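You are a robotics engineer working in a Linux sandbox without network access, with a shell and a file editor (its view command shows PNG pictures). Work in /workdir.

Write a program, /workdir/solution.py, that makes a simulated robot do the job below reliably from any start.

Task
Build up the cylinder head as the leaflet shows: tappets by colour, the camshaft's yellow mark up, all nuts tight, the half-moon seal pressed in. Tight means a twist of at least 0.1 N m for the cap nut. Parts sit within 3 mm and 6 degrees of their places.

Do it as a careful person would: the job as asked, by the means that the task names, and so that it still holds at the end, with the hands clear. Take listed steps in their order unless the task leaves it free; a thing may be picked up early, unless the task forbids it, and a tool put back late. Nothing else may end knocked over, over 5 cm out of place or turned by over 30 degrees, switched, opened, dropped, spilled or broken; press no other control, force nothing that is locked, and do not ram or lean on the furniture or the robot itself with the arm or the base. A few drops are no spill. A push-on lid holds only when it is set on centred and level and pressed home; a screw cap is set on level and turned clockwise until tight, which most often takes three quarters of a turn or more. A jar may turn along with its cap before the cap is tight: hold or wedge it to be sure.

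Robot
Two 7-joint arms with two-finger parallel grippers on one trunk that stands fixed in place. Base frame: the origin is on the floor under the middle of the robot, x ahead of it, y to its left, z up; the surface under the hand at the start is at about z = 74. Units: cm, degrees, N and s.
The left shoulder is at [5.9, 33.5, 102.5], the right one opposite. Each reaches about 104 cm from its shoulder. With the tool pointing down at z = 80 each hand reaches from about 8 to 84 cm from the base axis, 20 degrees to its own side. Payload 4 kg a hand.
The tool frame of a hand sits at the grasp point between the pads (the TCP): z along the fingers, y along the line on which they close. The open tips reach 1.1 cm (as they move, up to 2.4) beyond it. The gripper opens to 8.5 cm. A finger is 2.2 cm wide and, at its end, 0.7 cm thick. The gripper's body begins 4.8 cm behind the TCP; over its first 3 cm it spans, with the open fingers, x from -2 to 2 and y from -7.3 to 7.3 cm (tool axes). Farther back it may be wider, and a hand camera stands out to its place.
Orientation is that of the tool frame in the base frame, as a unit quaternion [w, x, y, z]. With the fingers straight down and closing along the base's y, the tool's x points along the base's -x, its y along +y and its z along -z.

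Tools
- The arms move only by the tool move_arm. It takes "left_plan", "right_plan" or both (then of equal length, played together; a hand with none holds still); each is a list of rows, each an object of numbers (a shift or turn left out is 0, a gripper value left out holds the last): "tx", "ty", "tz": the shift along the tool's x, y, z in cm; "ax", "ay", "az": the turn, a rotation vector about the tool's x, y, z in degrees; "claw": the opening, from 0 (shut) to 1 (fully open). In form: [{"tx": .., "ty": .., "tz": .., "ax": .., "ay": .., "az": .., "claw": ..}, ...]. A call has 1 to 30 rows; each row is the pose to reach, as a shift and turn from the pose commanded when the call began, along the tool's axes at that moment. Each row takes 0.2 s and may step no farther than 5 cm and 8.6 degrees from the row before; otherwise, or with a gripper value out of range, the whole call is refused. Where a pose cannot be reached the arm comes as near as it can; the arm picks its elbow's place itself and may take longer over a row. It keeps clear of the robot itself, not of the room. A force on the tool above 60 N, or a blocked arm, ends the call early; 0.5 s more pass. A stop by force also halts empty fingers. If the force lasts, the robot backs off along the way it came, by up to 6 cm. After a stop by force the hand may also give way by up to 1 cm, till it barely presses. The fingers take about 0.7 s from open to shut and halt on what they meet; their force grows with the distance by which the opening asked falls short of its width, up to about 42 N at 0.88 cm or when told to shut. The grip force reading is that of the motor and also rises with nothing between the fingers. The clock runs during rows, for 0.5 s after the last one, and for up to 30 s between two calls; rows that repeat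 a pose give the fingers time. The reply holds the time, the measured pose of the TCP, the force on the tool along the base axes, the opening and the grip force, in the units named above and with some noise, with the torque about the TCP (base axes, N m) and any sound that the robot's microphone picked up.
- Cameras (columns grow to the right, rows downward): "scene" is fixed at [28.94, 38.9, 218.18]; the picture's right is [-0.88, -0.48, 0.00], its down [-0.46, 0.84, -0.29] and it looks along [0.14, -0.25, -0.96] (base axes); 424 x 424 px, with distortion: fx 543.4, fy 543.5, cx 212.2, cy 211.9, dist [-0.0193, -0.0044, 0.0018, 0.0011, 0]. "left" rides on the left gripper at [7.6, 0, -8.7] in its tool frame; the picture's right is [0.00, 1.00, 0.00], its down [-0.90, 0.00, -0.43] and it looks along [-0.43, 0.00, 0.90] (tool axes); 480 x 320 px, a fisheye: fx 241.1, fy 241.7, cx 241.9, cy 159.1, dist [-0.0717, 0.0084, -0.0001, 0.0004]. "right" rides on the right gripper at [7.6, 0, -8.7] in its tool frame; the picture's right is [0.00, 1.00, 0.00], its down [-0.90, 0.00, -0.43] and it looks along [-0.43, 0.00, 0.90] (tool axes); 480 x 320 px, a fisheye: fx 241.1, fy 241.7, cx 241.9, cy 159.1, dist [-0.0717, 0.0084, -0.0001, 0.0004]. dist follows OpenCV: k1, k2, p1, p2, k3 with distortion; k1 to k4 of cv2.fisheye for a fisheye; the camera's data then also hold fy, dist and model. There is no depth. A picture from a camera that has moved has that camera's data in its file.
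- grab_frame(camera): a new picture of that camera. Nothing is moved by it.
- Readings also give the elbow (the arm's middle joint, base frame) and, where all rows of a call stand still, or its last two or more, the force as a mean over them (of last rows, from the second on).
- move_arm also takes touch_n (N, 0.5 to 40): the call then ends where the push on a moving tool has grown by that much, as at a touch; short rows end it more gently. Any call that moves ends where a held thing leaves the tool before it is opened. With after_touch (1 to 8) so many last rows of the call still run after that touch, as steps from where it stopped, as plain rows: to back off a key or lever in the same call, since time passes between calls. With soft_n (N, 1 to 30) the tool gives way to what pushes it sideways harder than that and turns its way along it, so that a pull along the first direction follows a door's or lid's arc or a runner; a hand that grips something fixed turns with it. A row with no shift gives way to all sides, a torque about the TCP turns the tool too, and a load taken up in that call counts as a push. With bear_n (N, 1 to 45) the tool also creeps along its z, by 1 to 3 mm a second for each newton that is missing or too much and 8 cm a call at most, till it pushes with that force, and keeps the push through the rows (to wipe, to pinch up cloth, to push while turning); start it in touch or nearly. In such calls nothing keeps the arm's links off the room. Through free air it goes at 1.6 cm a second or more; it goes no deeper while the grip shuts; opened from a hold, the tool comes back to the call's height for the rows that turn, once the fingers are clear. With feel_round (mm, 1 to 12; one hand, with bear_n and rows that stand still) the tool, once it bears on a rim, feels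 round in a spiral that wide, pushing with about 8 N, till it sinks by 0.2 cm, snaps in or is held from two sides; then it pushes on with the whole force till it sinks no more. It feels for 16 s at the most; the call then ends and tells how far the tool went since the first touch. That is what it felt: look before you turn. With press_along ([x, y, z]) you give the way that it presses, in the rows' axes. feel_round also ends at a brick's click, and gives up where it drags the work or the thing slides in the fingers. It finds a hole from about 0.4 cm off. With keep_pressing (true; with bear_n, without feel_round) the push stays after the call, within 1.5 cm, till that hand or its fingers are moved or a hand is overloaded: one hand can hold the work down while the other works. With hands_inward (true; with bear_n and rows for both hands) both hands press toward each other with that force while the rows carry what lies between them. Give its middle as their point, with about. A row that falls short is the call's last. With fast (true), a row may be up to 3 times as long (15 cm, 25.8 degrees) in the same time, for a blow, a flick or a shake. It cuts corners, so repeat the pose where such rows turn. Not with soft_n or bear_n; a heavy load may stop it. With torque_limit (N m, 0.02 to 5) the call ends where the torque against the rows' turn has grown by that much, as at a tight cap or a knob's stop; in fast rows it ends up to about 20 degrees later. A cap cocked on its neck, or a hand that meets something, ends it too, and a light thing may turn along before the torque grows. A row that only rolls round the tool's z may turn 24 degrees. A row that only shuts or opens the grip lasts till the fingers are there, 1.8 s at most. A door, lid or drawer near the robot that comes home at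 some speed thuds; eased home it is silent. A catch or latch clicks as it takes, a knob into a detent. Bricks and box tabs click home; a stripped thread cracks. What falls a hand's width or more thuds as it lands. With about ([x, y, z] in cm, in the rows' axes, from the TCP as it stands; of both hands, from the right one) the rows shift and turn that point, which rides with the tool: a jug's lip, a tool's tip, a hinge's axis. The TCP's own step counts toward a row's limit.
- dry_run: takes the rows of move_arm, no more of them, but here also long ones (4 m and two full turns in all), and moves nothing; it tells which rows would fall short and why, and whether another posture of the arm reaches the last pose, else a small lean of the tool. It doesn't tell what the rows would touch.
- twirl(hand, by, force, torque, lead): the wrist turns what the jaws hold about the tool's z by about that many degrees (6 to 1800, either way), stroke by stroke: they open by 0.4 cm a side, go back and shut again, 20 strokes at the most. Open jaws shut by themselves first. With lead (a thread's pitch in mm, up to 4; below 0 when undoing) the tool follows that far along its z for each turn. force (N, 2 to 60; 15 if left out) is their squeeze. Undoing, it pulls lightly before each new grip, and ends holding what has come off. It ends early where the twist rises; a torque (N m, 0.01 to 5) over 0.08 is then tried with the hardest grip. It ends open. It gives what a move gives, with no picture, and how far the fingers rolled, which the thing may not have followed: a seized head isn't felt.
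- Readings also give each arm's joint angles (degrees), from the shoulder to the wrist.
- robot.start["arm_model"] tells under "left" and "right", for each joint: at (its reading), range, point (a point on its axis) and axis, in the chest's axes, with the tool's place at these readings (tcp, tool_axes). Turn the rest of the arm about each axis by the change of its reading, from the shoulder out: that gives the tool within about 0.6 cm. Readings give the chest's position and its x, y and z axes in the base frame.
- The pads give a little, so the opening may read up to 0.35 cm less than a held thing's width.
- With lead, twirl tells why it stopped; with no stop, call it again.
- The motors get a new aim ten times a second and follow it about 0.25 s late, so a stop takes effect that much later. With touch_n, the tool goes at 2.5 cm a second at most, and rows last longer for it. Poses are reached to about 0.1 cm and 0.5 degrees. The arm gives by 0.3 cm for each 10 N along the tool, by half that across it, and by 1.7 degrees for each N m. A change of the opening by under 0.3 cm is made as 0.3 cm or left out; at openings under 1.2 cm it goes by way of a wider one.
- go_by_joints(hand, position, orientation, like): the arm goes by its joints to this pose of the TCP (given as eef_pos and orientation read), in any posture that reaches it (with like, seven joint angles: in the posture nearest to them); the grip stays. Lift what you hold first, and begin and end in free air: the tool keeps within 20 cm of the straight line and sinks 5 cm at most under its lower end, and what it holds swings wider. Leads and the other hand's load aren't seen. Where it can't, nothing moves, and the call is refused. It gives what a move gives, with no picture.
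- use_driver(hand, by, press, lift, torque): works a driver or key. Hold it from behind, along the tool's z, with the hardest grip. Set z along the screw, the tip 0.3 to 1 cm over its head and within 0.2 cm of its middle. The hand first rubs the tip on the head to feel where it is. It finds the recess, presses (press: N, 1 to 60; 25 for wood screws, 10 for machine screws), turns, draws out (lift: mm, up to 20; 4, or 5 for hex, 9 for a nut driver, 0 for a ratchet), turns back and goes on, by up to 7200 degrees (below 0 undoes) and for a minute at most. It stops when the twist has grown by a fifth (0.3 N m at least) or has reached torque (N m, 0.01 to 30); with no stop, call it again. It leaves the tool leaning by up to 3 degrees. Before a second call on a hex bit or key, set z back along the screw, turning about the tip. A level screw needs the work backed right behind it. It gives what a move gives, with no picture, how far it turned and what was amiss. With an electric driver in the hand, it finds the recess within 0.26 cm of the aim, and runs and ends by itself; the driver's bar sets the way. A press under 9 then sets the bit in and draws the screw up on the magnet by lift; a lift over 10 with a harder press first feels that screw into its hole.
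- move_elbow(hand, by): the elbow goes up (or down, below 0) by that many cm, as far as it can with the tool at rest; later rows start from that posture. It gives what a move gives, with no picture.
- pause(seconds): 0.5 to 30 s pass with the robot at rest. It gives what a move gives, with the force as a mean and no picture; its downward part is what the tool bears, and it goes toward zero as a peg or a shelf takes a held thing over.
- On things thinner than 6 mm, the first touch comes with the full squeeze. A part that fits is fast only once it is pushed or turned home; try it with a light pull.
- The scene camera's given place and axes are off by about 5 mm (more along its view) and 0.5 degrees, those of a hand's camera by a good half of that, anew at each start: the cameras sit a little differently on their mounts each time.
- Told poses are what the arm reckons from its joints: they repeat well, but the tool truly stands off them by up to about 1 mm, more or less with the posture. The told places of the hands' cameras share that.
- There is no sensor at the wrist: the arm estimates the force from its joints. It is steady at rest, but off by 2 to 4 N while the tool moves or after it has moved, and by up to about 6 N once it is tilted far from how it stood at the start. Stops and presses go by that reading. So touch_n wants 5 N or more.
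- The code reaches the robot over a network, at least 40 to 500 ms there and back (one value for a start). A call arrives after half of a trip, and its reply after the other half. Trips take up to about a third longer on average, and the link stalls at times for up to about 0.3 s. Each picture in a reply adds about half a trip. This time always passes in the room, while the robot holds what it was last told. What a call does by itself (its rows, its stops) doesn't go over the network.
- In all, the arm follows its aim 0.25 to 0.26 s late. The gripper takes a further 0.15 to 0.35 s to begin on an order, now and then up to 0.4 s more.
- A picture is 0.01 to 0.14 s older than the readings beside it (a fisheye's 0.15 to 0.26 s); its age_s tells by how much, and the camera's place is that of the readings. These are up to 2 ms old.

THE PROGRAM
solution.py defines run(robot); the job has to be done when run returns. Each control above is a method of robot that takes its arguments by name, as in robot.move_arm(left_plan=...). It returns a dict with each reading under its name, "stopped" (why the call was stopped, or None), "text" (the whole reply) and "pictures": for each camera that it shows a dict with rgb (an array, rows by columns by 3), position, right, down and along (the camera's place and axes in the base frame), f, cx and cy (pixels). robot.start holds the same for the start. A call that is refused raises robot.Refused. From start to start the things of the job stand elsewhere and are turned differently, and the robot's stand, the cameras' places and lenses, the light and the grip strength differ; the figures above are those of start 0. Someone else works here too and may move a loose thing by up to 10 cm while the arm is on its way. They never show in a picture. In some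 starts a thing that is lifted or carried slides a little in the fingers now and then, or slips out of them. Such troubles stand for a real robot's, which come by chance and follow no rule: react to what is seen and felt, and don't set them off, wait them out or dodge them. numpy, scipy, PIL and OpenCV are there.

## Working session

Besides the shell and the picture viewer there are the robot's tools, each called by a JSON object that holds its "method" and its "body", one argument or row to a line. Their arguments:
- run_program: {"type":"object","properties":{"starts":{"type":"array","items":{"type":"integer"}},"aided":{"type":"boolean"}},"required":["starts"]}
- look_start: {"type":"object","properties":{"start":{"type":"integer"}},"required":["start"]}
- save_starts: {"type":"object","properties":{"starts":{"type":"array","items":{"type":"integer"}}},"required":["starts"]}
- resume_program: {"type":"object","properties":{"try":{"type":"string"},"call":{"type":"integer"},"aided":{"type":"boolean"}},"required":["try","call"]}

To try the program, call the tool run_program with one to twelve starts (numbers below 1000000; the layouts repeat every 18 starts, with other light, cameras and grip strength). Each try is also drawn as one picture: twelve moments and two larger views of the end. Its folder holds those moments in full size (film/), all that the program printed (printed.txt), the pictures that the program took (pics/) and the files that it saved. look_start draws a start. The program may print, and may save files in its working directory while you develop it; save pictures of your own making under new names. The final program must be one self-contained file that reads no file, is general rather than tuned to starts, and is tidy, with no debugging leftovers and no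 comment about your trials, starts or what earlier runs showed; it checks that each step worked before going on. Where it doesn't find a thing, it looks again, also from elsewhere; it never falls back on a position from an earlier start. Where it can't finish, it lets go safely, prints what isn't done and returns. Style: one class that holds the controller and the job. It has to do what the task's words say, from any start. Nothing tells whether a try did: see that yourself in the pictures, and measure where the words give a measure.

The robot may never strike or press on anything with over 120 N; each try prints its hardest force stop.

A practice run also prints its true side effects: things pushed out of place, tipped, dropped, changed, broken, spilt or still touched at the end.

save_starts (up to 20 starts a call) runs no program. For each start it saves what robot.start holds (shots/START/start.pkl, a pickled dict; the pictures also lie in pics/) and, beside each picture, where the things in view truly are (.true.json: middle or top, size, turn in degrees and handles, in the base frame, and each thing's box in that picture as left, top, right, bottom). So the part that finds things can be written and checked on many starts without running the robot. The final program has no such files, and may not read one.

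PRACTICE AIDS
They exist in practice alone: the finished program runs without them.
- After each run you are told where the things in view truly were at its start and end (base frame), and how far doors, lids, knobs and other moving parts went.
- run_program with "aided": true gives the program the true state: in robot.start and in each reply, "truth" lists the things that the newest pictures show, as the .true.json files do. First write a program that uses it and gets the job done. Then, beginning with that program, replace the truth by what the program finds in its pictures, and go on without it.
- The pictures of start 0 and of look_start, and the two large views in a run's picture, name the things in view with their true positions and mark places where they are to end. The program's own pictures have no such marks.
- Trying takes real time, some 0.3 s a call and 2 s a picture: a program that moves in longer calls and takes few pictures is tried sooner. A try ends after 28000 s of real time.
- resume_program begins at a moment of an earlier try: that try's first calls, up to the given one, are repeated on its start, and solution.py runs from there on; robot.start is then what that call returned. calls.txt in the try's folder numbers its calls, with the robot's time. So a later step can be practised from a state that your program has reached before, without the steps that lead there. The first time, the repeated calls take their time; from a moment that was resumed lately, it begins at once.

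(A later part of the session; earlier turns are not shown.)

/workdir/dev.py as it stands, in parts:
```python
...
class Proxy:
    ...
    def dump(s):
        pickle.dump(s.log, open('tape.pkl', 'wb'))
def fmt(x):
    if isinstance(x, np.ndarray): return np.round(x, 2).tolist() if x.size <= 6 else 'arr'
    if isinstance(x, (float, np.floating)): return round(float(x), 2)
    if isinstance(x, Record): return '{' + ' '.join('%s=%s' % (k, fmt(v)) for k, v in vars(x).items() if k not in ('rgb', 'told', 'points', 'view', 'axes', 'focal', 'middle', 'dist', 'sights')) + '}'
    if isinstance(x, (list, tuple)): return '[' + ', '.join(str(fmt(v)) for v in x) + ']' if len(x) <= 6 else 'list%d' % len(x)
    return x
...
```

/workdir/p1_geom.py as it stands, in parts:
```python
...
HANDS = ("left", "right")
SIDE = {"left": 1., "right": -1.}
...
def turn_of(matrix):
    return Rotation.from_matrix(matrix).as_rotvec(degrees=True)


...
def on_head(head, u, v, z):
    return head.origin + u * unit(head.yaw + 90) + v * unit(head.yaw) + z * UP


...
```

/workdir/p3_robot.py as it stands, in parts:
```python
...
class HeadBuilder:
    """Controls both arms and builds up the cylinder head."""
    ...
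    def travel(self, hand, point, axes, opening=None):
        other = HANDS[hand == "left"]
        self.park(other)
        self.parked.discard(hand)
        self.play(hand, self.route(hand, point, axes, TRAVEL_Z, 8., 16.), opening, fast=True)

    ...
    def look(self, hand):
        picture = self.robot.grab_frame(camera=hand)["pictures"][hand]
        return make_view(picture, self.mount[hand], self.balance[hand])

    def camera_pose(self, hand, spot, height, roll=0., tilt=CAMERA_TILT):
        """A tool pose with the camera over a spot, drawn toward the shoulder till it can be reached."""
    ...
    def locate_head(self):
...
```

```bash
cd /workdir && cat p2_vision.py && cat p3_robot.py && cat dev.py e5.py
```

```text
# ---------------------------------------------------------------- colours and shapes

# Hue range, least saturation and greatest saturation of each colour.
COLOURS = {"red": (-20, 8, .45, 1), "blue": (205, 245, .35, 1), "orange": (8, 24, .58, 1),
           "wood": (22, 40, .3, .72), "brass": (41, 64, .27, 1), "yellow": (36, 60, .72, 1)}


def colour_mask(rgb, colour):
    low, high, weakest, strongest = COLOURS[colour]
    hue, saturation, value = cv2.split(cv2.cvtColor(np.clip(rgb, 1, None), cv2.COLOR_RGB2HSV))
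    return ((hue - low) % 360 < high - low) & (saturation >= weakest) & (saturation <= strongest) & (value > 40)


def strength(rgb, colour):
    """A linear measure that is high on the colour and about zero on grey."""
    weights = {"red": (1, -.5, -.5), "orange": (1, -.3, -.7), "blue": (-.6, -.4, 1), "brass": (.5, .5, -1),
               "yellow": (.5, .5, -1), "dark": (-1 / 3,) * 3, "light": (1 / 3,) * 3}[colour]
    return rgb @ np.array(weights, np.float32)


def blobs(plan, mask, least, most):
    """The patches of a mask with an area in this range: middle, length, width and direction of each."""
    count, labels, stats, _ = cv2.connectedComponentsWithStats((mask & plan.valid).astype(np.uint8))
    found = []
    for label in range(1, count):
        area = stats[label, cv2.CC_STAT_AREA] / plan.scale ** 2
        if least <= area <= most:
            points = plan.points[labels == label]
            spread, directions = np.linalg.eigh(np.cov(points[:, :2].T))
            width, length = np.sqrt(12 * np.abs(spread))
            found.append(Record(point=points.mean(0), area=area, length=length, width=width,
                                yaw=bearing(directions[:, 1]), points=points))
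    return found


def steepest_falls(profiles):
    """Where each row falls fastest, as a fractional index, and by how much per sample."""
    fall = -gaussian_filter1d(profiles, 1., axis=1, order=1, mode="nearest")
    peak = fall[:, 1:-1].argmax(1) + 1
    before, at, after = (fall[np.arange(len(fall)), peak + k] for k in (-1, 0, 1))
    return peak + np.clip((after - before) / (2 * np.maximum(2 * at - before - after, 1e-6)), -1, 1), at


def fit_circle(view, centre, radius, colour):
    """Fits a level disc of this colour near `centre`; `support` is the share of its rim that agrees."""
    centre = np.array(centre, float)
    spokes = np.array([unit(a) for a in np.arange(0, 360, 7.5)])
    model = np.c_[spokes[:, :2], np.ones(len(spokes))]
    pixel = np.linalg.norm(centre - view.place) / view.focal[0]
    for reach in (.75, .55, .4, .4):
        radii = radius * np.linspace(1 - reach, 1 + reach, 21)
        profiles = strength(sample(view, centre + spokes[:, None] * radii[:, None]), colour)
        index, fall = steepest_falls(profiles)
        edge = np.interp(index, np.arange(len(radii)), radii)
        strong = fall > max(.3 * np.percentile(fall, 75), .3)
        weights = strong + 1e-6
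        for tolerance in (2, 1, .6, .4, .4):
            fit = np.linalg.lstsq(model * weights[:, None], edge * weights, rcond=None)[0]
            error = edge - model @ fit
            weights = strong / (1 + (error / (tolerance * pixel)) ** 2) + 1e-6
        centre[:2] += np.clip(fit[:2], -radius, radius)
    return Record(point=centre, radius=fit[2], support=float(np.mean(strong & (np.abs(error) < .6 * pixel))),
                  contrast=float(np.median(profiles[:, :4].mean(1) - profiles[:, -4:].mean(1))))


# ---------------------------------------------------------------- the head

def find_head(views):
    """The head's rough pose from the row of red and blue dots on its floor, or None."""
    dots = []
    for view in views:
        plan = plan_view(view, np.array([55., 0., FLOOR_Z]), 42, 8)
        for colour in ("red", "blue"):
            dots += [(colour, b.point) for b in blobs(plan, colour_mask(plan.rgb, colour), .2, 1.6)]
    if len(dots) < 4:
        return None
    points = np.array([point for _, point in dots])
    alike = np.array([[colour == wanted for colour, _ in dots] for _, wanted in BORES])
    best, best_score = None, 0
    for a, b in product(range(len(dots)), repeat=2):
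        span, yaw = flat_distance(points[a], points[b]), wrap(bearing(points[b] - points[a]) - 90)
        if span < 8 or abs(yaw) > 60:
            continue
        for i, j in combinations(range(len(BORES)), 2):
            if alike[i, a] and alike[j, b] and abs(BORES[j][0] - BORES[i][0] - span) < .7:
                middle = at_height((points[a] + points[b]) / 2, 0)
                head = Record(origin=middle - (BORES[i][0] + BORES[j][0]) / 2 * unit(yaw + 90) - DOT_V * unit(yaw), yaw=yaw)
                gaps = np.linalg.norm(dot_places(head)[:, None] - points, axis=2)
                match = np.where(alike, np.clip(1.3 - gaps, 0, .8), 0)
                score = match.max(1).sum() + .1 * match.sum()
                if score > best_score and (match.max(1) > .4).sum() >= 5:
                    best, best_score = head, score
    return best


def dot_places(head):
    return np.array([on_head(head, u, DOT_V, FLOOR_Z) for u, _ in BORES])


def see_dots(view, head):
    """The floor dots that a view shows whole, as (number, pixel)."""
    seen = []
    for number, place in enumerate(dot_places(head)):
        if not in_picture(view, place, 12):
            continue
        colour = BORES[number][1]
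        plan = plan_view(view, place, 1.8, 16)
        for blob in blobs(plan, colour_mask(plan.rgb, colour), .45, 1.4):
            dot = fit_circle(view, blob.point, DOT_RADIUS, colour)
            if dot.support > .85 and abs(dot.radius - DOT_RADIUS) < .05 and flat_distance(dot.point, place) < 1.2:
                seen.append((number, project(view, dot.point)))
    return seen


def fit_mount(sightings, head):
    """The camera's error of mounting and the head's pose that best explain the dots in several views."""
    def errors(x):
        places = dot_places(Record(origin=at_height(x[6:8], 0), yaw=x[8]))
        misses = [project(remounted(view, x[:6]), places[[n for n, _ in dots]]) - [pixel for _, pixel in dots]
                  for view, dots in sightings if dots]
        return np.r_[np.concatenate(misses).ravel(), x[:3] * 1., x[3:6] * 1.]

    fit = least_squares(errors, np.r_[np.zeros(6), head.origin[:2], head.yaw], loss="soft_l1", f_scale=.4)
    return fit.x[:6], Record(origin=at_height(fit.x[6:8], 0), yaw=fit.x[8]), float(np.sqrt(np.mean(fit.fun[:-6] ** 2)))


def colour_balance(picture):
    """Gains that make the grey bench and metal, which fill most of a picture, come out neutral."""
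    rgb = picture["rgb"][20:230, 100:380].reshape(-1, 3).astype(float) + 1
    light = rgb.mean(1)
    dim = rgb[(light > 25) & (light <= max(np.percentile(light, 60), 40))]
    return 1 / np.median(dim / dim.mean(1, keepdims=True), axis=0)


class Trouble(Exception):
    """A step could not be done."""


class HeadBuilder:
    """Controls both arms and builds up the cylinder head."""

    def __init__(self, robot):
        self.robot = robot
        self.reading = robot.start
        chest = np.array(robot.start["chest position"], float)
        self.shoulder = {hand: chest + robot.start["arm_model"][hand]["point"][1] for hand in HANDS}
        self.mount = {hand: np.zeros(6) for hand in HANDS}
        self.balance = {hand: colour_balance(robot.start["pictures"][hand]) for hand in HANDS}
        self.head = None
        self.head_for = {}
        self.parked = set()

    # ------------------------------------------------------------ arms

    def pose(self, hand):
        w, x, y, z = self.reading[hand + "_orientation"]
        return np.array(self.reading[hand + "_eef_pos"], float), Rotation.from_quat([x, y, z, w]).as_matrix()

    def opening(self, hand):
        return self.reading[hand + "_opening"]

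    def wrist_roll(self, hand, point, axes):
        """The roll that the wrist needs for a pose: 0 with the camera outward, 180 at the joint's limit."""
        outward = point - WRIST_TO_TCP * axes[:, 2] - self.shoulder[hand]
        return wrap(heading_and_swing(axes)[0] - bearing(outward))

    def present_roll(self, hand):
        joint = -SIDE[hand] * self.reading[hand + "_joint angles"][6]
        return joint + wrap(self.wrist_roll(hand, *self.pose(hand)) - joint)

    def reachable(self, hand, point, axes, spare=0.):
        """Whether the arm can take a pose with its elbow up and every joint within its range."""
        arm = point - WRIST_TO_TCP * axes[:, 2] - self.shoulder[hand]
        length = np.linalg.norm(arm)
        if not ARM_REACH[0] + spare < length < ARM_REACH[1] - spare:
            return False
        bend = np.degrees(np.arccos((31.4 ** 2 + length ** 2 - 42.1 ** 2) / (2 * 31.4 * length)))
        slope = np.radians(np.degrees(np.arcsin(arm[2] / length)) - bend)
        forearm = np.cos(slope) * unit(bearing(arm)) + np.sin(slope) * UP
        wrist_bend = np.degrees(np.arccos(forearm @ axes[:, 2]))
        return wrist_bend < 110 and abs(self.wrist_roll(hand, point, axes)) < 165

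    def outward(self, hand, point):
        return bearing(point - self.shoulder[hand])

    def play(self, hand, poses, opening=None, **options):
        """Runs through poses given in the base frame, in as few calls as may be. Tells if it was stopped."""
        while poses:
            start, axes = self.pose(hand)
            rows = []
            for point, target in poses[:30]:
                swing = turn_of(axes.T @ target)
                if rows and np.linalg.norm(swing) > 160:
                    break
                row = dict(zip(("tx", "ty", "tz", "ax", "ay", "az"), np.r_[axes.T @ (point - start), swing].tolist()))
                if opening is not None:
                    row["claw"] = min(opening / FULL_OPENING, 1.)
                rows.append(row)
            self.reading = self.robot.move_arm(**{hand + "_plan": rows}, **options)
            if self.reading["stopped"]:
                return True
            poses = poses[len(rows):]
            if poses:
                poses = self.line(self.pose(hand), poses[0], 4.5, 8)[:-1] + poses
        return False

    @staticmethod
    def line(start, end, step, turn_step=8., spin=None):
        """Poses along a straight line; `spin` is the change of heading, where it isn't the shortest."""
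        (heading, swing), (last_heading, last_swing) = heading_and_swing(start[1]), heading_and_swing(end[1])
        spin = wrap(last_heading - heading) if spin is None else spin
        angle = np.hypot(spin, np.linalg.norm(last_swing - swing)) * 1.1
        count = int(np.ceil(max(np.linalg.norm(end[0] - start[0]) / step, angle / turn_step, 1e-6)))
        return [(start[0] + (end[0] - start[0]) * k, turn(swing + (last_swing - swing) * k) @ tool_axes(heading + spin * k))
                for k in np.arange(1, count + 1) / count]

    def move(self, hand, point, axes=None, step=3., **options):
        start = self.pose(hand)
        return self.play(hand, self.line(start, (point, start[1] if axes is None else axes), step), **options)

    def set_jaws(self, hand, opening):
        self.play(hand, [self.pose(hand)], opening)

    def route(self, hand, point, axes, height, step, turn_step):
        """Up to `height`, across with the wrist turning the way that its joint allows, and down."""
        start = self.pose(hand)
        above_start, above_end = (at_height(start[0], max(height, start[0][2])), start[1]), (at_height(point, max(height, point[2])), axes)
        swept = wrap(self.outward(hand, point) - self.outward(hand, start[0]))
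        wanted = self.wrist_roll(hand, point, axes) - self.present_roll(hand) + swept
        spin = wanted + wrap(heading_and_swing(axes)[0] - heading_and_swing(start[1])[0] - wanted)
        poses = self.line(above_start, above_end, step, turn_step, spin)
        if above_start[0][2] > start[0][2] + .3:
            poses = self.line(start, above_start, 4.) + [above_start] + poses
        if above_end[0][2] > point[2] + .3:
            poses += [above_end] + self.line(above_end, (point, axes), 4.)
        return poses

    def travel(self, hand, point, axes, opening=None):
        other = HANDS[hand == "left"]
        self.park(other)
        self.parked.discard(hand)
        self.play(hand, self.route(hand, point, axes, TRAVEL_Z, 8., 16.), opening, fast=True)

    def park(self, hand):
        if hand not in self.parked:
            point = np.array([32., 52 * SIDE[hand], 104.])
            self.play(hand, self.route(hand, point, tool_axes(-50 * SIDE[hand]), TRAVEL_Z, 8., 16.), fast=True)
            self.parked.add(hand)

    # ------------------------------------------------------------ looking

    def look(self, hand):
        picture = self.robot.grab_frame(camera=hand)["pictures"][hand]
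        return make_view(picture, self.mount[hand], self.balance[hand])

    def camera_pose(self, hand, spot, height, roll=0., tilt=CAMERA_TILT):
        """A tool pose with the camera over a spot, drawn toward the shoulder till it can be reached."""
        outward = self.outward(hand, spot)
        axes = tool_axes(outward + roll, tilt)
        point = at_height(spot, height) - axes @ CAMERA_IN_TOOL
        inward = -1. if flat_distance(spot, self.shoulder[hand]) > 50 else 1.
        for _ in range(40):
            if self.reachable(hand, point, axes, .5):
                break
            point = point + inward * unit(outward)
        return point, axes

    def look_from(self, hand, spot, height, roll=0., tilt=CAMERA_TILT):
        self.travel(hand, *self.camera_pose(hand, spot, height, roll, tilt), FULL_OPENING)
        return self.look(hand)

    def locate_head(self):
        views = [make_view(self.robot.start["pictures"][hand], balance=self.balance[hand]) for hand in HANDS]
        for hand, x, y in (("right", 55, -5), ("right", 50, -14), ("left", 55, 12), ("left", 66, 0), ("left", 42, 0)):
            self.head = find_head(views)
            if self.head:
                return
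            views.append(self.look_from(hand, np.array([x, y, 0.]), 116, -90 * SIDE[hand]))
        raise Trouble("the head was not found")

    def calibrate(self, hand):
        """Learns how the hand's camera sits, and where this arm finds the head, from views of the dots."""
        side, sightings = SIDE[hand], []
        stations = [(5, -3, 105, -130, 0), (4, -2, 104, -60, 0), (0, -2, 108, -20, 25), (2, 0, 104, 30, 0), (9, -2, 104, 110, 0),
                    (0, -3, 110, 70, 15), (-3, -3, 110, -90, 15), (5, -3, 112, 0, 15)]
        for count, (u, v, height, roll, tilt) in enumerate(stations, 1):
            view = self.look_from(hand, on_head(self.head, u * side, v, 0), height, roll * side, tilt)
            sightings.append((view, see_dots(view, self.head)))
            if count >= 5 and sum(len(dots) >= 2 for _, dots in sightings) >= 5:
                mount, head, error = fit_mount(sightings, self.head)
                if error < .8:
                    self.mount[hand], self.head_for[hand], self.head = mount, head, head
                    return [remounted(view, mount) for view, _ in sightings]
        raise Trouble(f"the {hand} camera could not be calibrated")

    def survey(self, hand):
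        side = SIDE[hand]
        return [self.look_from(hand, on_head(self.head, u * side, v, 0), 116, roll * side)
                for u, v, roll in ((8, -13, 20), (4, 12, 20), (23, 8, 10), (40, 16, 0), (44, -4, 0), (25, -10, 0))]


# ======== dev only
import pickle, time, os, functools
class Proxy:
    def __init__(s, robot, tape=None, upto=None):
        s.r = robot; s.log = []; s.tape = tape; s.upto = upto; s.t0 = time.time()
        s.start = tape[0] if tape else robot.start
        s.log.append(dict(s.start)); s.Refused = getattr(robot, 'Refused', RuntimeError)
    def __getattr__(s, name):
        def call(**kw):
            n = len(s.log)
            if s.tape and n <= s.upto:
                if n >= len(s.tape): raise EOFError('tape end')
                nm, k, out = s.tape[n]
                if nm != name: raise EOFError('tape diverged at %d: %s vs %s' % (n, nm, name))
            else:
                out = getattr(s.r, name)(**kw)
                out = {k: ({c: dict(p) for c, p in v.items()} if k == 'pictures' else v) for k, v in out.items()}
            s.log.append((name, kw, out))
            if out.get('stopped') or out.get('heard'):
                st = out.get('stopped') or ''
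                if 'as much as was asked' not in st or out.get('heard'): print('   !! call', n, name, st[:150], '| heard', out.get('heard'))
            extra = [l for l in out.get('text', '').split('\n') if l and not l.startswith(('left', 'right', 'chest', 't:', 'stopped', 'heard'))]
            if extra and name != 'grab_frame': print('   .. call', n, name, [e[:170] for e in extra])
            return out
        return call
    def dump(s):
        pickle.dump(s.log, open('tape.pkl', 'wb'))
def fmt(x):
    if isinstance(x, np.ndarray): return np.round(x, 2).tolist() if x.size <= 6 else 'arr'
    if isinstance(x, (float, np.floating)): return round(float(x), 2)
    if isinstance(x, Record): return '{' + ' '.join('%s=%s' % (k, fmt(v)) for k, v in vars(x).items() if k not in ('rgb', 'told', 'points', 'view', 'axes', 'focal', 'middle', 'dist', 'sights')) + '}'
    if isinstance(x, (list, tuple)): return '[' + ', '.join(str(fmt(v)) for v in x) + ']' if len(x) <= 6 else 'list%d' % len(x)
    return x
PX = None
def traced(f, name, skip):
    @functools.wraps(f)
    def g(*a, **k):
        n = len(PX.log)
        try: r = f(*a, **k)
        except Exception as e:
            print('[%d-%d] %s %s RAISED %r' % (n, len(PX.log) - 1, name, fmt(a[skip:]), e)); raise
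        print(('[%d-%d] %s %s -> %s' % (n, len(PX.log) - 1, name, fmt(a[skip:]), fmt(r)))[:330]); return r
    return g
def trace(methods, funcs=''):
    for m in methods.split(): setattr(HeadBuilder, m, traced(getattr(HeadBuilder, m), m, 1))
    for m in funcs.split(): globals()[m] = traced(globals()[m], m, 9)
def run(robot):
    global PX
    PX = Proxy(robot); trace('locate_head', 'fit_mount')
    j = HeadBuilder(PX)
    old = j.travel
    def tr(hand, p, R, o=None):
        old(hand, p, R, o); q, Q = j.pose(hand)
        print(len(PX.log), hand, j.reading['t'], 'miss', fmt(np.linalg.norm(p - q)), fmt(np.linalg.norm(turn_of(R.T @ Q))), 'roll', fmt(j.wrist_roll(hand, p, R)), j.reading[hand + '_joint angles'])
    j.travel = tr
    try:
        j.locate_head()
        for h in ('right', 'left'):
            j.calibrate(h); j.survey(h)
    finally:
        PX.dump(); print(time.time() - PX.t0)
```

```bash
cd /workdir && cat mont.py truth.py geo.py && ls runs runs/008_start2 && cat runs/008_start2/printed.txt | head -50 && nproc && free -g
```

```text
import sys,cv2,numpy as np
def mont(files,out,cols,s=1):
    ims=[cv2.imread(f) if isinstance(f,str) else f for f in files]
    ims=[cv2.resize(i,None,fx=s,fy=s,interpolation=cv2.INTER_CUBIC) for i in ims]
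    h=max(i.shape[0] for i in ims);w=max(i.shape[1] for i in ims)
    rows=(len(ims)+cols-1)//cols
    M=np.zeros((rows*h,cols*w,3),np.uint8)
    for k,i in enumerate(ims):
        M[k//cols*h:k//cols*h+i.shape[0],k%cols*w:k%cols*w+i.shape[1]]=i
    cv2.imwrite(out,M)
if __name__=='__main__':
    mont(sys.argv[4:],sys.argv[1],int(sys.argv[2]),float(sys.argv[3]))
import json,glob,pickle
def truth(s):
    out={}
    for c in ('scene','left','right'):
        for t in json.load(open(f'shots/{s}/pics/000_{c}.true.json'))['things']:
            out[(t['name'],tuple(t.get('centre',t.get('top',[0]))))]=t
    return list(out.values())
if __name__=='__main__':
  for s in range(18):
    d=pickle.load(open(f'shots/{s}/start.pkl','rb'))
    print('==',s,d['left_eef_pos'],d['right_eef_pos'],d['left_orientation'],d['chest position'], d['pictures']['left']['f'],d['pictures']['left']['rgb'].shape)
    by={}
    for t in truth(s):
        by.setdefault(t['name'],[]).append('%.0f,%.0f,%.1f/%d%s'%(*t['centre'],t['yaw'],'' if t['tilt']==0 else ' T%d'%t['tilt']))
    for k,v in by.items(): print('  ',k,' '.join(v))
import numpy as np, cv2, pickle
from scipy.spatial.transform import Rotation as Rot
from scipy.optimize import least_squares
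np.set_printoptions(precision=3,suppress=True,linewidth=170)
class Cam:
    def __init__(s,p,corr=None):
        s.p=p; s.rgb=p['rgb']; s.C=np.array(p['position'],float)
        M=np.array([p['right'],p['down'],p['along']],float).T
        u,_,vt=np.linalg.svd(M); s.R=u@vt
        s.k=np.array(p['dist']); s.f=np.array([p['f'],p['fy']]); s.c=np.array([p['cx'],p['cy']])
        if corr is not None:
            s.C=s.C+s.R@corr[:3]; s.R=s.R@Rot.from_rotvec(corr[3:6],degrees=True).as_matrix()
    def proj(s,X):
        q=(np.asarray(X,float)-s.C)@s.R
        r=np.hypot(q[...,0],q[...,1])+1e-12; t=np.arctan2(r,q[...,2]); t2=t*t; k=s.k
        d=t*(1+t2*(k[0]+t2*(k[1]+t2*(k[2]+t2*k[3]))))
        return q[...,:2]*(d/r)[...,None]*s.f+s.c
    def ray(s,uv):
        m=(np.asarray(uv,float)-s.c)/s.f; d=np.hypot(m[...,0],m[...,1])+1e-12; t=d.copy(); k=s.k
        for _ in range(12):
            t2=t*t; t=d/(1+t2*(k[0]+t2*(k[1]+t2*(k[2]+t2*k[3]))))
        return np.concatenate([m*(np.sin(t)/d)[...,None],np.cos(t)[...,None]],-1)@s.R.T
    def at(s,uv,z):
        r=s.ray(uv); return s.C+r*((z-s.C[2])/r[...,2])[...,None]
    def warp(s,X):
        m=s.proj(X).astype(np.float32); return cv2.remap(s.rgb,m[...,0],m[...,1],cv2.INTER_CUBIC)
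def tri(cams,uvs):
    A=np.zeros((3,3));b=np.zeros(3)
    for c,u in zip(cams,uvs):
        r=c.ray(u);P=np.eye(3)-np.outer(r,r);A+=P;b+=P@c.C
    return np.linalg.solve(A,b)
def save(fn,rgb): cv2.imwrite(fn,np.ascontiguousarray(rgb[...,::-1]))
runs:
002_start12
003_start0
004_start0
005_start0
006_start0
007_start0
008_start11
008_start12
008_start2
008_start8

runs/008_start2:
calls.txt
film
film.png
pics
printed.txt
solution.py
tape.pkl
[1-0] locate_head [] -> None
3 right 5.3 miss 0.15 0.28 roll 135.29 [5.6, 54.1, -43.6, 45.9, 34.2, 89.2, 120.1]
5 right 7.8 miss 0.18 0.46 roll 66.75 [23.8, 37.7, 10.3, 70.3, -6.9, 72.8, 72.0]
7 right 9.3 miss 0.11 0.45 roll 26.87 [28.6, 26.4, 10.5, 92.9, -24.6, 41.1, 44.2]
9 right 11.0 miss 0.07 0.43 roll -33.91 [58.4, 47.0, 60.8, 71.9, -39.9, 83.0, -5.4]
11 right 13.1 miss 0.04 0.29 roll -116.85 [55.7, 57.7, 76.2, 61.5, -55.7, 94.4, -85.7]
[12-11] fit_mount [] -> [[0.09, 0.1, -0.15, -0.74, 0.1, -0.46], {origin=[62.6, -3.84, 0.0] yaw=-7.03}, 0.2]
13 right 15.3 miss 0.15 0.59 roll -29.58 [82.7, 5.9, 50.4, 107.3, 8.2, 45.7, -29.1]
15 right 17.7 miss 0.26 0.59 roll -25.65 [43.4, 40.9, 42.3, 59.0, -22.0, 63.7, -10.1]
17 right 19.7 miss 0.18 0.29 roll -13.56 [38.0, 25.6, 45.4, 85.3, -20.6, 51.1, 5.3]
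19 right 21.8 miss 0.1 0.08 roll 0.0 [12.0, 33.8, 41.5, 71.3, -30.3, 58.4, 20.1]
21 right 23.3 miss 0.07 0.31 roll 0.0 [27.7, 5.1, 49.2, 108.2, -8.6, 43.0, 9.8]
23 right 25.4 miss 0.27 0.36 roll 0.0 [41.1, -3.8, 33.3, 114.9, 2.6, 42.7, -1.4]
26 left 30.6 miss 0.12 0.12 roll -134.97 [19.6, 59.7, -27.0, 26.9, 23.1, 95.8, 129.0]
28 left 32.3 miss 0.06 0.26 roll -66.2 [33.3, 45.4, 20.9, 56.6, -14.8, 80.1, 75.2]
30 left 34.6 miss 0.11 0.31 roll -26.28 [39.6, 32.6, 20.6, 83.4, -32.4, 47.7, 48.3]
32 left 36.4 miss 0.04 0.44 roll 33.6 [60.6, 55.7, 68.7, 58.7, -50.0, 91.9, -5.7]
34 left 38.8 miss 0.07 0.26 roll 116.26 [51.1, 64.0, 77.5, 40.1, -64.0, 102.4, -94.3]
[35-34] fit_mount [] -> [[0.11, 0.52, 0.46, 0.16, 0.1, -0.34], {origin=[62.56, -4.04, 0.0] yaw=-7.45}, 0.5]
36 left 41.2 miss 0.11 0.5 roll 28.6 [80.9, 13.1, 51.1, 101.4, -2.1, 45.8, -19.1]
38 left 42.9 miss 0.19 0.7 roll 25.2 [44.4, 49.4, 41.0, 41.0, -24.6, 72.2, -12.8]
40 left 45.0 miss 0.24 0.34 roll 13.09 [37.8, 35.1, 41.8, 69.3, -24.9, 58.1, 5.3]
42 left 47.0 miss 0.17 0.37 roll 0.0 [12.0, 46.6, 36.1, 45.3, -31.3, 68.8, 13.4]
44 left 49.3 miss 0.12 0.4 roll 0.0 [24.4, 20.2, 44.5, 91.9, -23.3, 49.8, 20.4]
46 left 51.3 miss 0.17 0.44 roll 0.0 [45.0, 7.6, 37.8, 105.0, -9.0, 43.7, 9.2]
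46.30246877670288
2
               total        used        free      shared  buff/cache   available
Mem:               3           0           3           0           0           3
Swap:              0           0           0
```

View /workdir/start0/pics/000_scene.png

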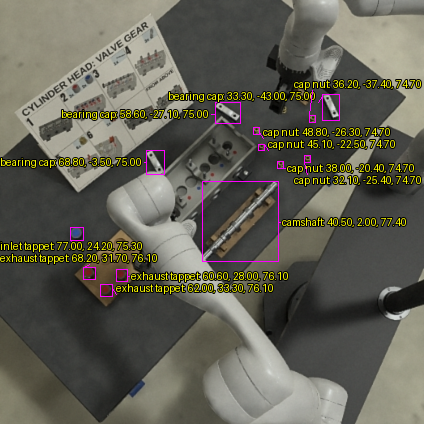

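```bash
cd /workdir && cat > a8.py <<'EOF'
import pickle,sys
exec(open('p1_geom.py').read()); exec(open('p2_vision.py').read())
np.set_printoptions(precision=3,suppress=True,linewidth=170)
for s in (2,8):
    T=pickle.load(open(f'runs/008_start{s}/tape.pkl','rb'))
    last=T[0]
    for n,(name,kw,out) in enumerate(T[1:],1):
        if name=='grab_frame':
            h=kw['camera']; p=out['pictures'][h]
            w,x,y,z=last[h+'_orientation']; R=Rotation.from_quat([x,y,z,w]).as_matrix()
            P=np.array(last[h+'_eef_pos'])
            C=R.T@(np.array(p['position'])-P)
            A=R.T@np.array([p['right'],p['down'],p['along']]).T
            print(s,n,h,C,np.degrees(np.arctan2(-A[0,2],A[2,2])).round(2),np.degrees(A[1,2]).round(2),np.degrees(A[0,0]).round(2),p.get('age_s'), p['position'], p['right'])
        else: last=out
    break
print(T[3][2].keys(), T[3][2]['pictures']['right'].keys()); print(T[2][2]['text']); print(T[3][2]['text'])
EOF
python3 a8.py
```

```text
2 3 right [ 7.623  0.026 -8.483] 25.38 0.0 0.02 0.194 [ 58.18  -8.67 104.98] [ 0.416  0.909 -0.001]
2 5 right [ 7.624  0.012 -8.419] 25.53 -0.02 0.0 0.194 [ 59.29  -7.68 103.77] [ 0.997 -0.078 -0.006]
2 7 right [ 7.628 -0.021 -8.501] 25.55 -0.08 0.02 0.171 [ 59.86  -3.75 107.82] [ 0.749 -0.663  0.005]
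2 9 right [ 7.574 -0.008 -8.525] 25.36 -0.1 0.03 0.187 [ 61.61  -6.07 103.86] [-0.065 -0.998  0.002]
2 11 right [ 7.666  0.001 -8.472] 25.5 0.01 -0.04 0.189 [ 58.61 -12.81 103.86] [-1.    -0.021 -0.001]
2 13 right [ 7.63   0.075 -8.467] 25.56 -0.04 -0.13 0.173 [ 48.68 -10.19 116.02] [ 0.153 -0.988  0.   ]
2 15 right [ 7.621  0.02  -8.502] 25.47 -0.05 -0.02 0.191 [ 74.2   -9.57 115.78] [-0.016 -1.    -0.002]
2 17 right [ 7.638  0.016 -8.455] 25.54 0.03 0.01 0.173 [ 67.93 -27.52 115.87] [-0.079 -0.997  0.003]
2 19 right [ 7.604 -0.024 -8.471] 25.55 0.08 0.01 0.188 [ 73.6  -45.44 115.96] [-0.176 -0.984  0.002]
2 21 right [ 7.62   0.041 -8.476] 25.54 -0.01 -0.1 0.191 [ 53.26 -47.04 115.84] [-0.272 -0.962  0.001]
2 23 right [ 7.586 -0.013 -8.485] 25.5 -0.02 -0.01 0.19 [ 49.75 -27.72 115.93] [ 0.132 -0.991 -0.005]
2 26 left [ 7.622  0.001 -8.637] 25.52 0.05 0.05 0.221 [ 59.42   1.99 105.14] [-0.334  0.943 -0.002]
2 28 left [ 7.598 -0.046 -8.641] 25.4 0.17 0.15 0.214 [ 61.08   0.37 104.07] [-1.     0.014 -0.002]
2 30 left [ 7.635 -0.007 -8.651] 25.58 0.04 -0.0 0.228 [ 60.72  -3.53 107.97] [-0.811 -0.586  0.006]
2 32 left [ 7.631  0.004 -8.641] 25.55 -0.09 -0.09 0.227 [ 62.86  -1.94 104.03] [-0.037 -0.999 -0.007]
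2 34 left [ 7.679  0.043 -8.623] 25.55 -0.05 0.08 0.202 [ 61.78   5.36 104.05] [ 0.993 -0.117 -0.006]
2 36 left [ 7.619  0.022 -8.6  ] 25.57 -0.04 -0.02 0.213 [ 50.62   5.66 116.  ] [-0.215 -0.977  0.001]
2 38 left [ 7.623 -0.041 -8.599] 25.47 -0.01 -0.03 0.215 [ 75.17  -1.47 115.86] [-0.113 -0.994 -0.001]
2 40 left [ 7.637 -0.021 -8.642] 25.5 -0.06 0.03 0.214 [ 73.54  17.5  116.07] [-0.06  -0.998 -0.001]
2 42 left [ 7.631  0.002 -8.609] 25.6 -0.11 0.04 0.219 [ 83.57  33.69 116.17] [ 0.005 -1.     0.001]
2 44 left [ 7.598 -0.009 -8.668] 25.46 -0.11 -0.0 0.217 [ 64.33  40.19 116.04] [ 0.108 -0.994 -0.005]
2 46 left [ 7.625 -0.022 -8.646] 25.61 -0.06 0.01 0.199 [ 55.94  22.2  115.99] [-0.217 -0.976 -0.004]
dict_keys(['stopped', 'text', 'taken', 'pictures']) dict_keys(['position', 'right', 'down', 'along', 'f', 'cx', 'cy', 'fy', 'dist', 'model', 'age_s', 'rgb'])
t: 5.3
left_eef_pos: [32.02, 51.97, 104.01]
left_orientation: [0.0, 0.906, -0.423, -0.001]
left_force: [-1.2, 0.1, 0.3]
left_ft_torque: [-0.01, -0.17, 0.13]
left_opening: 8.53
left_gripper_force: 0.1
left_joint angles: [-38.5, 3.2, -2.4, 104.4, 0.3, 72.5, 86.0]
left_elbow: [7.5, 34.88, 144.5]
right_eef_pos: [65.13, -11.89, 96.53]
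right_orientation: [0.002, 0.213, 0.977, -0.001]
right_force: [-0.4, 2.1, -1.9]
right_ft_torque: [-0.25, 0.08, -0.11]
right_opening: 8.53
right_gripper_force: 0.0
right_joint angles: [5.6, 54.1, -43.6, 45.9, 34.2, 89.2, 120.1]
right_elbow: [39.7, -30.4, 127.49]
right joints allow a turn about the tool's z of: [320.0, -60.0]
chest position: [-0.01, 0.01, 102.48]
chest axes: [[1.0, 0.0, 0.0], [0.0, 1.0, 0.0], [0.0, 0.0, 1.0]]
taken
```

```bash
cd /workdir && cat base.py | head -80; cat runs/008_start2/calls.txt | head -5 | cut -c1-300
```

```text
import numpy as np, cv2, time, pickle
from scipy.spatial.transform import Rotation as Rot
def down(yaw=0., tilt=0., side=0.):
    return Rot.from_euler('z',yaw,degrees=True).as_matrix()@np.diag([-1.,1,-1])@Rot.from_euler('yx',[tilt,side],degrees=True).as_matrix()
class B:
    def __init__(s,robot):
        s.r=robot; s.last=robot.start
    def pose(s,h):
        w,x,y,z=s.last[h+'_orientation']
        return np.array(s.last[h+'_eef_pos'],float),Rot.from_quat([x,y,z,w]).as_matrix()
    def move(s,h,p=None,R=None,claw=None,step=4.,hold=0,**kw):
        p0,R0=s.pose(h)
        p=p0 if p is None else np.array(p,float); R=R0 if R is None else R
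        t=R0.T@(p-p0); a=Rot.from_matrix(R0.T@R).as_rotvec(degrees=True)
        n=int(max(1,np.ceil(np.linalg.norm(t)/step),np.ceil(np.linalg.norm(a)/8)))
        k=min(n,30-hold)
        rows=[]
        for i in list(range(1,k+1))+[k]*hold:
            row=dict(zip(('tx','ty','tz','ax','ay','az'),map(float,np.r_[t,a]*i/n)))
            if claw is not None: row['claw']=claw
            rows.append(row)
        s.last=s.r.move_arm(**{h+'_plan':rows},**kw)
        if k<n and not s.last['stopped']: return s.move(h,p,R,claw,step,hold,**kw)
        return s.last
    def look(s,h):
        r=s.r.grab_frame(camera=h); return r['pictures'][h]
    def aim(s,h,target,dist,R):
        c=np.array([7.6,0,-8.7]); al=np.array([-.4312,0,.9022])
        return s.move(h,np.array(target)-R@(c+al*dist),R)
    def show(s,h,tag=''):
        L=s.last; print(tag,'t',L['t'],L[h+'_eef_pos'],L[h+'_orientation'],'F',L[h+'_force'],'T',L[h+'_ft_torque'],'op',L[h+'_opening'],L[h+'_gripper_force'],L[h+'_joint angles'],L['stopped'])
1 3.1 s move_arm
2 5.3 s move_arm
3 5.4 s grab_frame
4 7.8 s move_arm
5 7.8 s grab_frame
```

```bash
cd /workdir && cat > e6.py <<'EOF'
def run(robot):
    global PX
    PX = Proxy(robot)
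    j = HeadBuilder(PX)
    real = j.pose
    cmd = {h: real(h) for h in HANDS}
    def play(hand, poses, opening=None, **options):
        while poses:
            start, axes = cmd[hand]
            rows = []
            for point, target in poses[:30]:
                swing = turn_of(axes.T @ target)
                if rows and np.linalg.norm(swing) > 160: break
                rows.append(dict(zip(("tx", "ty", "tz", "ax", "ay", "az"), np.r_[axes.T @ (point - start), swing].tolist())))
            j.reading = PX.move_arm(**{hand + "_plan": rows}, **options)
            cmd[hand] = poses[len(rows)-1]
            poses = poses[len(rows):]
    j.play = play
    j.pose = lambda h: cmd[h]
    log = open('log.txt', 'w')
    def err(h):
        p, R = real(h)
        return fmt(p - cmd[h][0]), fmt(turn_of(R @ cmd[h][1].T))
    views = []
    try:
        j.locate_head()
        for h in ('right', 'left'):
            side = SIDE[h]
            for u, v, height, roll, tilt in [(5, -3, 105, -130, 0), (4, -2, 104, -60, 0), (0, -2, 108, -20, 25), (2, 0, 104, 30, 0), (9, -2, 104, 110, 0),
                    (0, -3, 110, 70, 15), (-3, -3, 110, -90, 15), (5, -3, 112, 0, 15), (-5, 2, 102, 0, 0), (0, 3, 102, 0, 0), (6, 3, 102, 0, 0), (6, -8, 102, 150, 0), (0, -8, 102, -150, 0)]:
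                j.travel(h, *j.camera_pose(h, on_head(j.head, u * side, v, 0), height, roll * side, tilt))
                out = [err(h)]
                for k in range(3):
                    j.reading = PX.pause(seconds=.5); out.append(err(h))
                print(h, out, j.reading[h + '_joint angles'], file=log)
                j.look(h)
    finally:
        PX.dump(); log.close()
EOF
cat p1_geom.py p2_vision.py p3_robot.py dev.py e6.py > solution.py; sed -i "s/if extra and name != 'grab_frame'/extra = [e for e in extra if 'joints allow' not in e]\n            if extra and name != 'grab_frame'/" dev.py; cat p1_geom.py p2_vision.py p3_robot.py dev.py e6.py > solution.py
```

```text
(no output)
```

{"method": "run_program", "body": {
  "starts": [2]
}}

```text
start 2: the program ran to its end; ended at 156 s after 136 calls; force stops 0; side effects: none; picture: runs/009_start2/film.png
truly, at the start (base frame, cm): inlet tappet middle [86.7, 22.5, 75.3], turned -53.0 degrees; exhaust tappet middle [63.7, 45.4, 75.3], turned -32.0 degrees; inlet tappet middle [63.1, 23.3, 76.1], turned -98.0 degrees; exhaust tappet middle [85.8, 41.2, 75.3], turned 84.0 degrees; inlet tappet middle [69.4, 22.4, 76.1], turned -98.0 degrees; exhaust tappet middle [63.9, 28.5, 76.1], turned -95.0 degrees; camshaft middle [47.1, 0.4, 77.4], turned -98.0 degrees; bearing cap middle [67.0, -26.0, 75.0], turned -90.0 degrees; bearing cap middle [69.1, -37.8, 75.0], turned 7.0 degrees; bearing cap middle [38.9, -38.3, 75.0], turned -7.0 degrees; cap nut middle [58.6, -21.7, 74.7], turned -95.0 degrees; cap nut middle [43.1, -22.6, 74.7], turned 117.0 degrees; cap nut middle [60.8, -29.8, 74.7], turned -131.0 degrees; cap nut middle [48.1, -20.8, 74.7], turned 105.0 degrees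; cap nut middle [48.9, -37.0, 74.7], turned -141.0 degrees; cap nut middle [50.3, -45.4, 74.7], turned -90.0 degrees
truly, at the end (base frame, cm): inlet tappet middle [86.7, 22.5, 75.3], turned -53.0 degrees; exhaust tappet middle [63.7, 45.4, 75.3], turned -32.0 degrees; inlet tappet middle [63.1, 23.3, 76.1], turned -98.0 degrees; exhaust tappet middle [85.8, 41.2, 75.3], turned 84.0 degrees; inlet tappet middle [69.4, 22.4, 76.1], turned -98.0 degrees; exhaust tappet middle [63.9, 28.5, 76.1], turned -95.0 degrees; camshaft middle [47.1, 0.4, 77.4], turned -98.0 degrees; bearing cap middle [67.0, -26.0, 75.0], turned -90.0 degrees; bearing cap middle [69.1, -37.8, 75.0], turned 7.0 degrees; bearing cap middle [38.9, -38.3, 75.0], turned -7.0 degrees; cap nut middle [58.6, -21.7, 74.7], turned -95.0 degrees; cap nut middle [43.1, -22.6, 74.7], turned 117.0 degrees; cap nut middle [60.8, -29.8, 74.7], turned -131.0 degrees; cap nut middle [48.1, -20.8, 74.7], turned 105.0 degrees; cap nut middle [48.9, -37.0, 74.7], turned -141.0 degrees; cap nut middle [50.3, -45.4, 74.7], turned -90.0 degrees
```

```bash
cd /workdir && cut -c1-270 runs/009_start2/log.txt | sed 's/, /,/g'
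```

```text
right [([-0.02,-0.01,-0.09],[-0.04,0.36,-0.25]),([-0.07,-0.06,-0.05],[0.02,0.11,-0.11]),([-0.07,-0.05,-0.05],[0.02,0.11,-0.11]),([-0.07,-0.05,-0.05],[0.02,0.11,-0.11])] [5.4,54.1,-43.7,46.2,34.0,89.0,119.9]
right [([0.02,-0.04,0.0],[0.16,-0.01,-0.36]),([0.04,-0.06,-0.03],[0.0,0.0,-0.03]),([0.04,-0.06,-0.02],[0.0,0.0,-0.03]),([0.04,-0.06,-0.02],[0.0,0.0,-0.03])] [23.9,37.5,10.6,70.4,-6.8,72.7,72.0]
right [([0.02,-0.1,-0.04],[-0.0,0.04,-0.17]),([-0.0,-0.06,-0.07],[-0.02,0.0,-0.02]),([-0.0,-0.07,-0.07],[-0.04,-0.01,0.08]),([-0.0,-0.07,-0.06],[-0.04,-0.01,0.08])] [28.2,26.4,10.4,92.8,-25.2,41.6,45.0]
right [([-0.02,-0.09,0.01],[-0.24,-0.22,-0.46]),([-0.02,-0.07,-0.04],[-0.12,-0.11,-0.23]),([-0.02,-0.07,-0.03],[-0.12,-0.11,-0.23]),([-0.02,-0.07,-0.04],[-0.12,-0.11,-0.23])] [53.8,42.5,47.7,72.3,-30.6,77.9,-11.8]
right [([-0.04,-0.05,0.0],[-0.25,0.24,-0.06]),([-0.04,-0.05,-0.01],[-0.24,0.08,0.1]),([-0.04,-0.05,-0.01],[-0.24,0.08,0.1]),([-0.04,-0.05,-0.01],[-0.24,0.08,0.1])] [54.0,54.3,67.3,61.1,-48.3,90.6,-88.7]
right [([0.04,-0.05,0.06],[-0.46,-0.03,0.08]),([0.03,-0.01,0.0],[-0.39,0.06,-0.14]),([0.03,-0.01,0.02],[-0.39,0.06,-0.14]),([0.03,-0.01,0.01],[-0.39,0.06,-0.14])] [68.9,49.8,67.0,62.9,-32.1,83.1,-55.3]
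right [([0.03,0.02,0.05],[-0.06,0.05,0.12]),([0.01,-0.03,-0.03],[-0.13,0.23,-0.11]),([0.01,-0.03,-0.02],[-0.13,0.23,-0.11]),([0.01,-0.03,-0.02],[-0.13,0.23,-0.11])] [4.0,60.1,-64.3,37.9,37.3,97.5,80.9]
right [([-0.05,-0.02,0.03],[0.41,0.03,-0.08]),([-0.0,0.01,-0.01],[0.1,0.17,0.25]),([-0.0,0.01,-0.01],[0.1,0.17,0.25]),([-0.0,0.01,-0.01],[0.1,0.17,0.25])] [34.6,20.6,14.2,88.8,-7.3,56.4,6.9]
right [([0.03,-0.01,-0.05],[0.11,0.03,0.05]),([0.02,-0.04,-0.03],[0.11,0.03,-0.06]),([0.01,-0.03,-0.04],[0.11,0.03,-0.06]),([0.02,-0.04,-0.04],[0.11,0.03,-0.06])] [34.9,44.5,11.5,60.9,-8.5,75.3,5.6]
right [([0.01,-0.06,0.05],[-0.14,0.09,0.14]),([0.01,-0.04,0.04],[-0.14,0.09,0.14]),([-0.01,-0.05,-0.08],[-0.14,0.09,0.14]),([-0.01,-0.05,-0.07],[-0.14,0.09,0.14])] [31.8,41.6,12.1,66.8,-8.3,72.5,6.2]
right [([-0.05,-0.03,-0.03],[-0.13,0.09,0.03]),([-0.03,-0.02,-0.02],[-0.13,0.09,0.03]),([-0.03,-0.02,-0.02],[-0.13,0.09,0.03]),([-0.03,-0.02,-0.02],[-0.13,0.09,0.03])] [29.2,37.5,14.5,74.8,-9.2,69.1,7.3]
right [([-0.0,-0.03,-0.03],[-0.36,-0.06,-0.08]),([0.02,-0.05,0.02],[-0.2,-0.11,-0.08]),([0.01,-0.05,0.01],[-0.2,-0.11,-0.08]),([0.02,-0.05,0.01],[-0.2,-0.11,-0.08])] [58.1,57.3,71.4,63.0,-52.7,90.2,-123.2]
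right [([0.02,-0.02,-0.05],[-0.0,0.23,0.03]),([0.0,-0.04,-0.06],[-0.0,0.11,0.03]),([-0.01,-0.04,-0.07],[-0.0,0.11,0.03]),([0.0,-0.04,-0.07],[-0.0,0.11,0.03])] [8.6,64.9,-73.2,48.0,60.4,95.2,128.1]
left [([-0.01,-0.03,-0.03],[-0.24,0.08,-0.27]),([0.01,0.0,-0.02],[-0.34,-0.06,-0.16]),([0.01,0.0,-0.02],[-0.34,-0.06,-0.16]),([0.0,0.0,-0.02],[-0.34,-0.06,-0.16])] [18.6,58.5,-30.2,30.7,25.3,94.0,127.6]
left [([0.03,-0.01,0.0],[-0.0,-0.16,0.09]),([0.04,-0.01,-0.02],[0.16,-0.0,-0.07]),([0.04,-0.01,-0.01],[0.16,-0.0,-0.07]),([0.04,-0.01,-0.01],[0.16,-0.0,-0.07])] [33.8,44.8,20.8,57.8,-14.6,79.6,75.5]
left [([-0.01,-0.03,-0.01],[-0.16,0.11,0.06]),([0.01,-0.03,-0.03],[-0.13,0.1,-0.04]),([0.01,-0.03,-0.02],[-0.13,0.1,-0.04]),([0.01,-0.03,-0.02],[-0.13,0.1,-0.04])] [40.4,31.9,20.6,84.5,-32.2,47.3,48.4]
left [([-0.02,0.03,-0.02],[0.12,0.11,0.02]),([-0.01,0.06,-0.03],[0.12,0.11,-0.09]),([-0.01,0.05,-0.03],[0.12,0.11,-0.09]),([-0.01,0.05,-0.03],[0.12,0.11,-0.09])] [61.6,55.1,68.7,60.2,-49.8,91.5,-5.1]
left [([-0.0,-0.03,0.0],[0.26,0.23,0.1]),([-0.0,-0.02,0.01],[0.18,0.31,-0.06]),([-0.0,-0.02,0.01],[0.18,0.31,-0.06]),([-0.0,-0.02,0.01],[0.18,0.31,-0.06])] [52.6,63.5,77.3,42.3,-62.8,101.7,-93.2]
left [([-0.01,-0.01,0.03],[-0.08,-0.2,0.1]),([0.01,0.0,-0.02],[-0.13,-0.11,0.25]),([0.01,0.0,-0.01],[-0.13,-0.11,0.25]),([0.01,0.0,-0.01],[-0.13,-0.11,0.25])] [71.2,59.7,82.6,52.0,-49.6,93.5,-51.3]
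left [([-0.02,-0.06,-0.05],[-0.19,0.01,-0.22]),([-0.03,-0.06,-0.05],[-0.08,0.08,-0.08]),([-0.03,-0.06,-0.05],[-0.08,0.08,-0.08]),([-0.03,-0.06,-0.05],[-0.08,0.08,-0.08])] [17.7,60.1,-43.0,26.0,21.5,100.0,89.6]
left [([-0.03,0.03,-0.05],[-0.41,-0.15,0.03]),([0.0,0.01,-0.07],[-0.09,-0.02,-0.31]),([0.0,0.01,-0.07],[-0.09,-0.02,-0.31]),([0.0,0.01,-0.07],[-0.09,-0.02,-0.31])] [52.7,28.9,36.4,80.3,-21.8,61.8,17.4]
left [([0.02,-0.07,-0.07],[0.22,-0.07,0.02]),([0.0,-0.01,-0.03],[0.18,-0.18,0.13]),([0.0,-0.01,-0.05],[0.18,-0.18,0.13]),([0.0,-0.01,-0.04],[0.18,-0.18,0.13])] [47.6,52.0,30.6,49.4,-23.7,83.5,12.0]
left [([-0.01,0.01,0.04],[-0.11,0.03,0.0]),([0.0,-0.0,0.0],[-0.08,0.14,0.0]),([0.0,-0.01,0.01],[-0.08,0.14,0.0]),([0.0,-0.0,0.01],[-0.08,0.14,0.0])] [45.4,50.1,32.8,54.0,-24.9,81.7,13.9]
left [([0.07,0.05,-0.05],[0.14,0.08,0.05]),([0.06,0.04,-0.02],[0.11,-0.03,0.05]),([0.06,0.04,-0.03],[0.11,-0.03,0.05]),([0.06,0.04,-0.02],[0.11,-0.03,0.05])] [42.5,46.7,33.1,61.3,-23.9,78.1,15.1]
left [([0.06,-0.05,-0.04],[-0.1,0.06,0.05]),([0.09,-0.0,-0.02],[-0.16,-0.04,0.05]),([0.09,-0.0,-0.02],[0.0,0.0,0.05]),([0.09,-0.0,-0.02],[-0.16,-0.04,0.05])] [54.2,58.7,60.3,48.4,-48.0,91.7,-131.6]
left [([-0.0,-0.06,0.01],[0.0,0.0,0.01]),([-0.0,-0.05,-0.01],[0.0,0.0,0.01]),([-0.0,-0.06,0.0],[0.0,0.0,0.01]),([-0.0,-0.06,0.0],[0.0,0.0,0.01])] [20.7,66.0,-64.3,33.7,56.1,96.8,136.4]
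```

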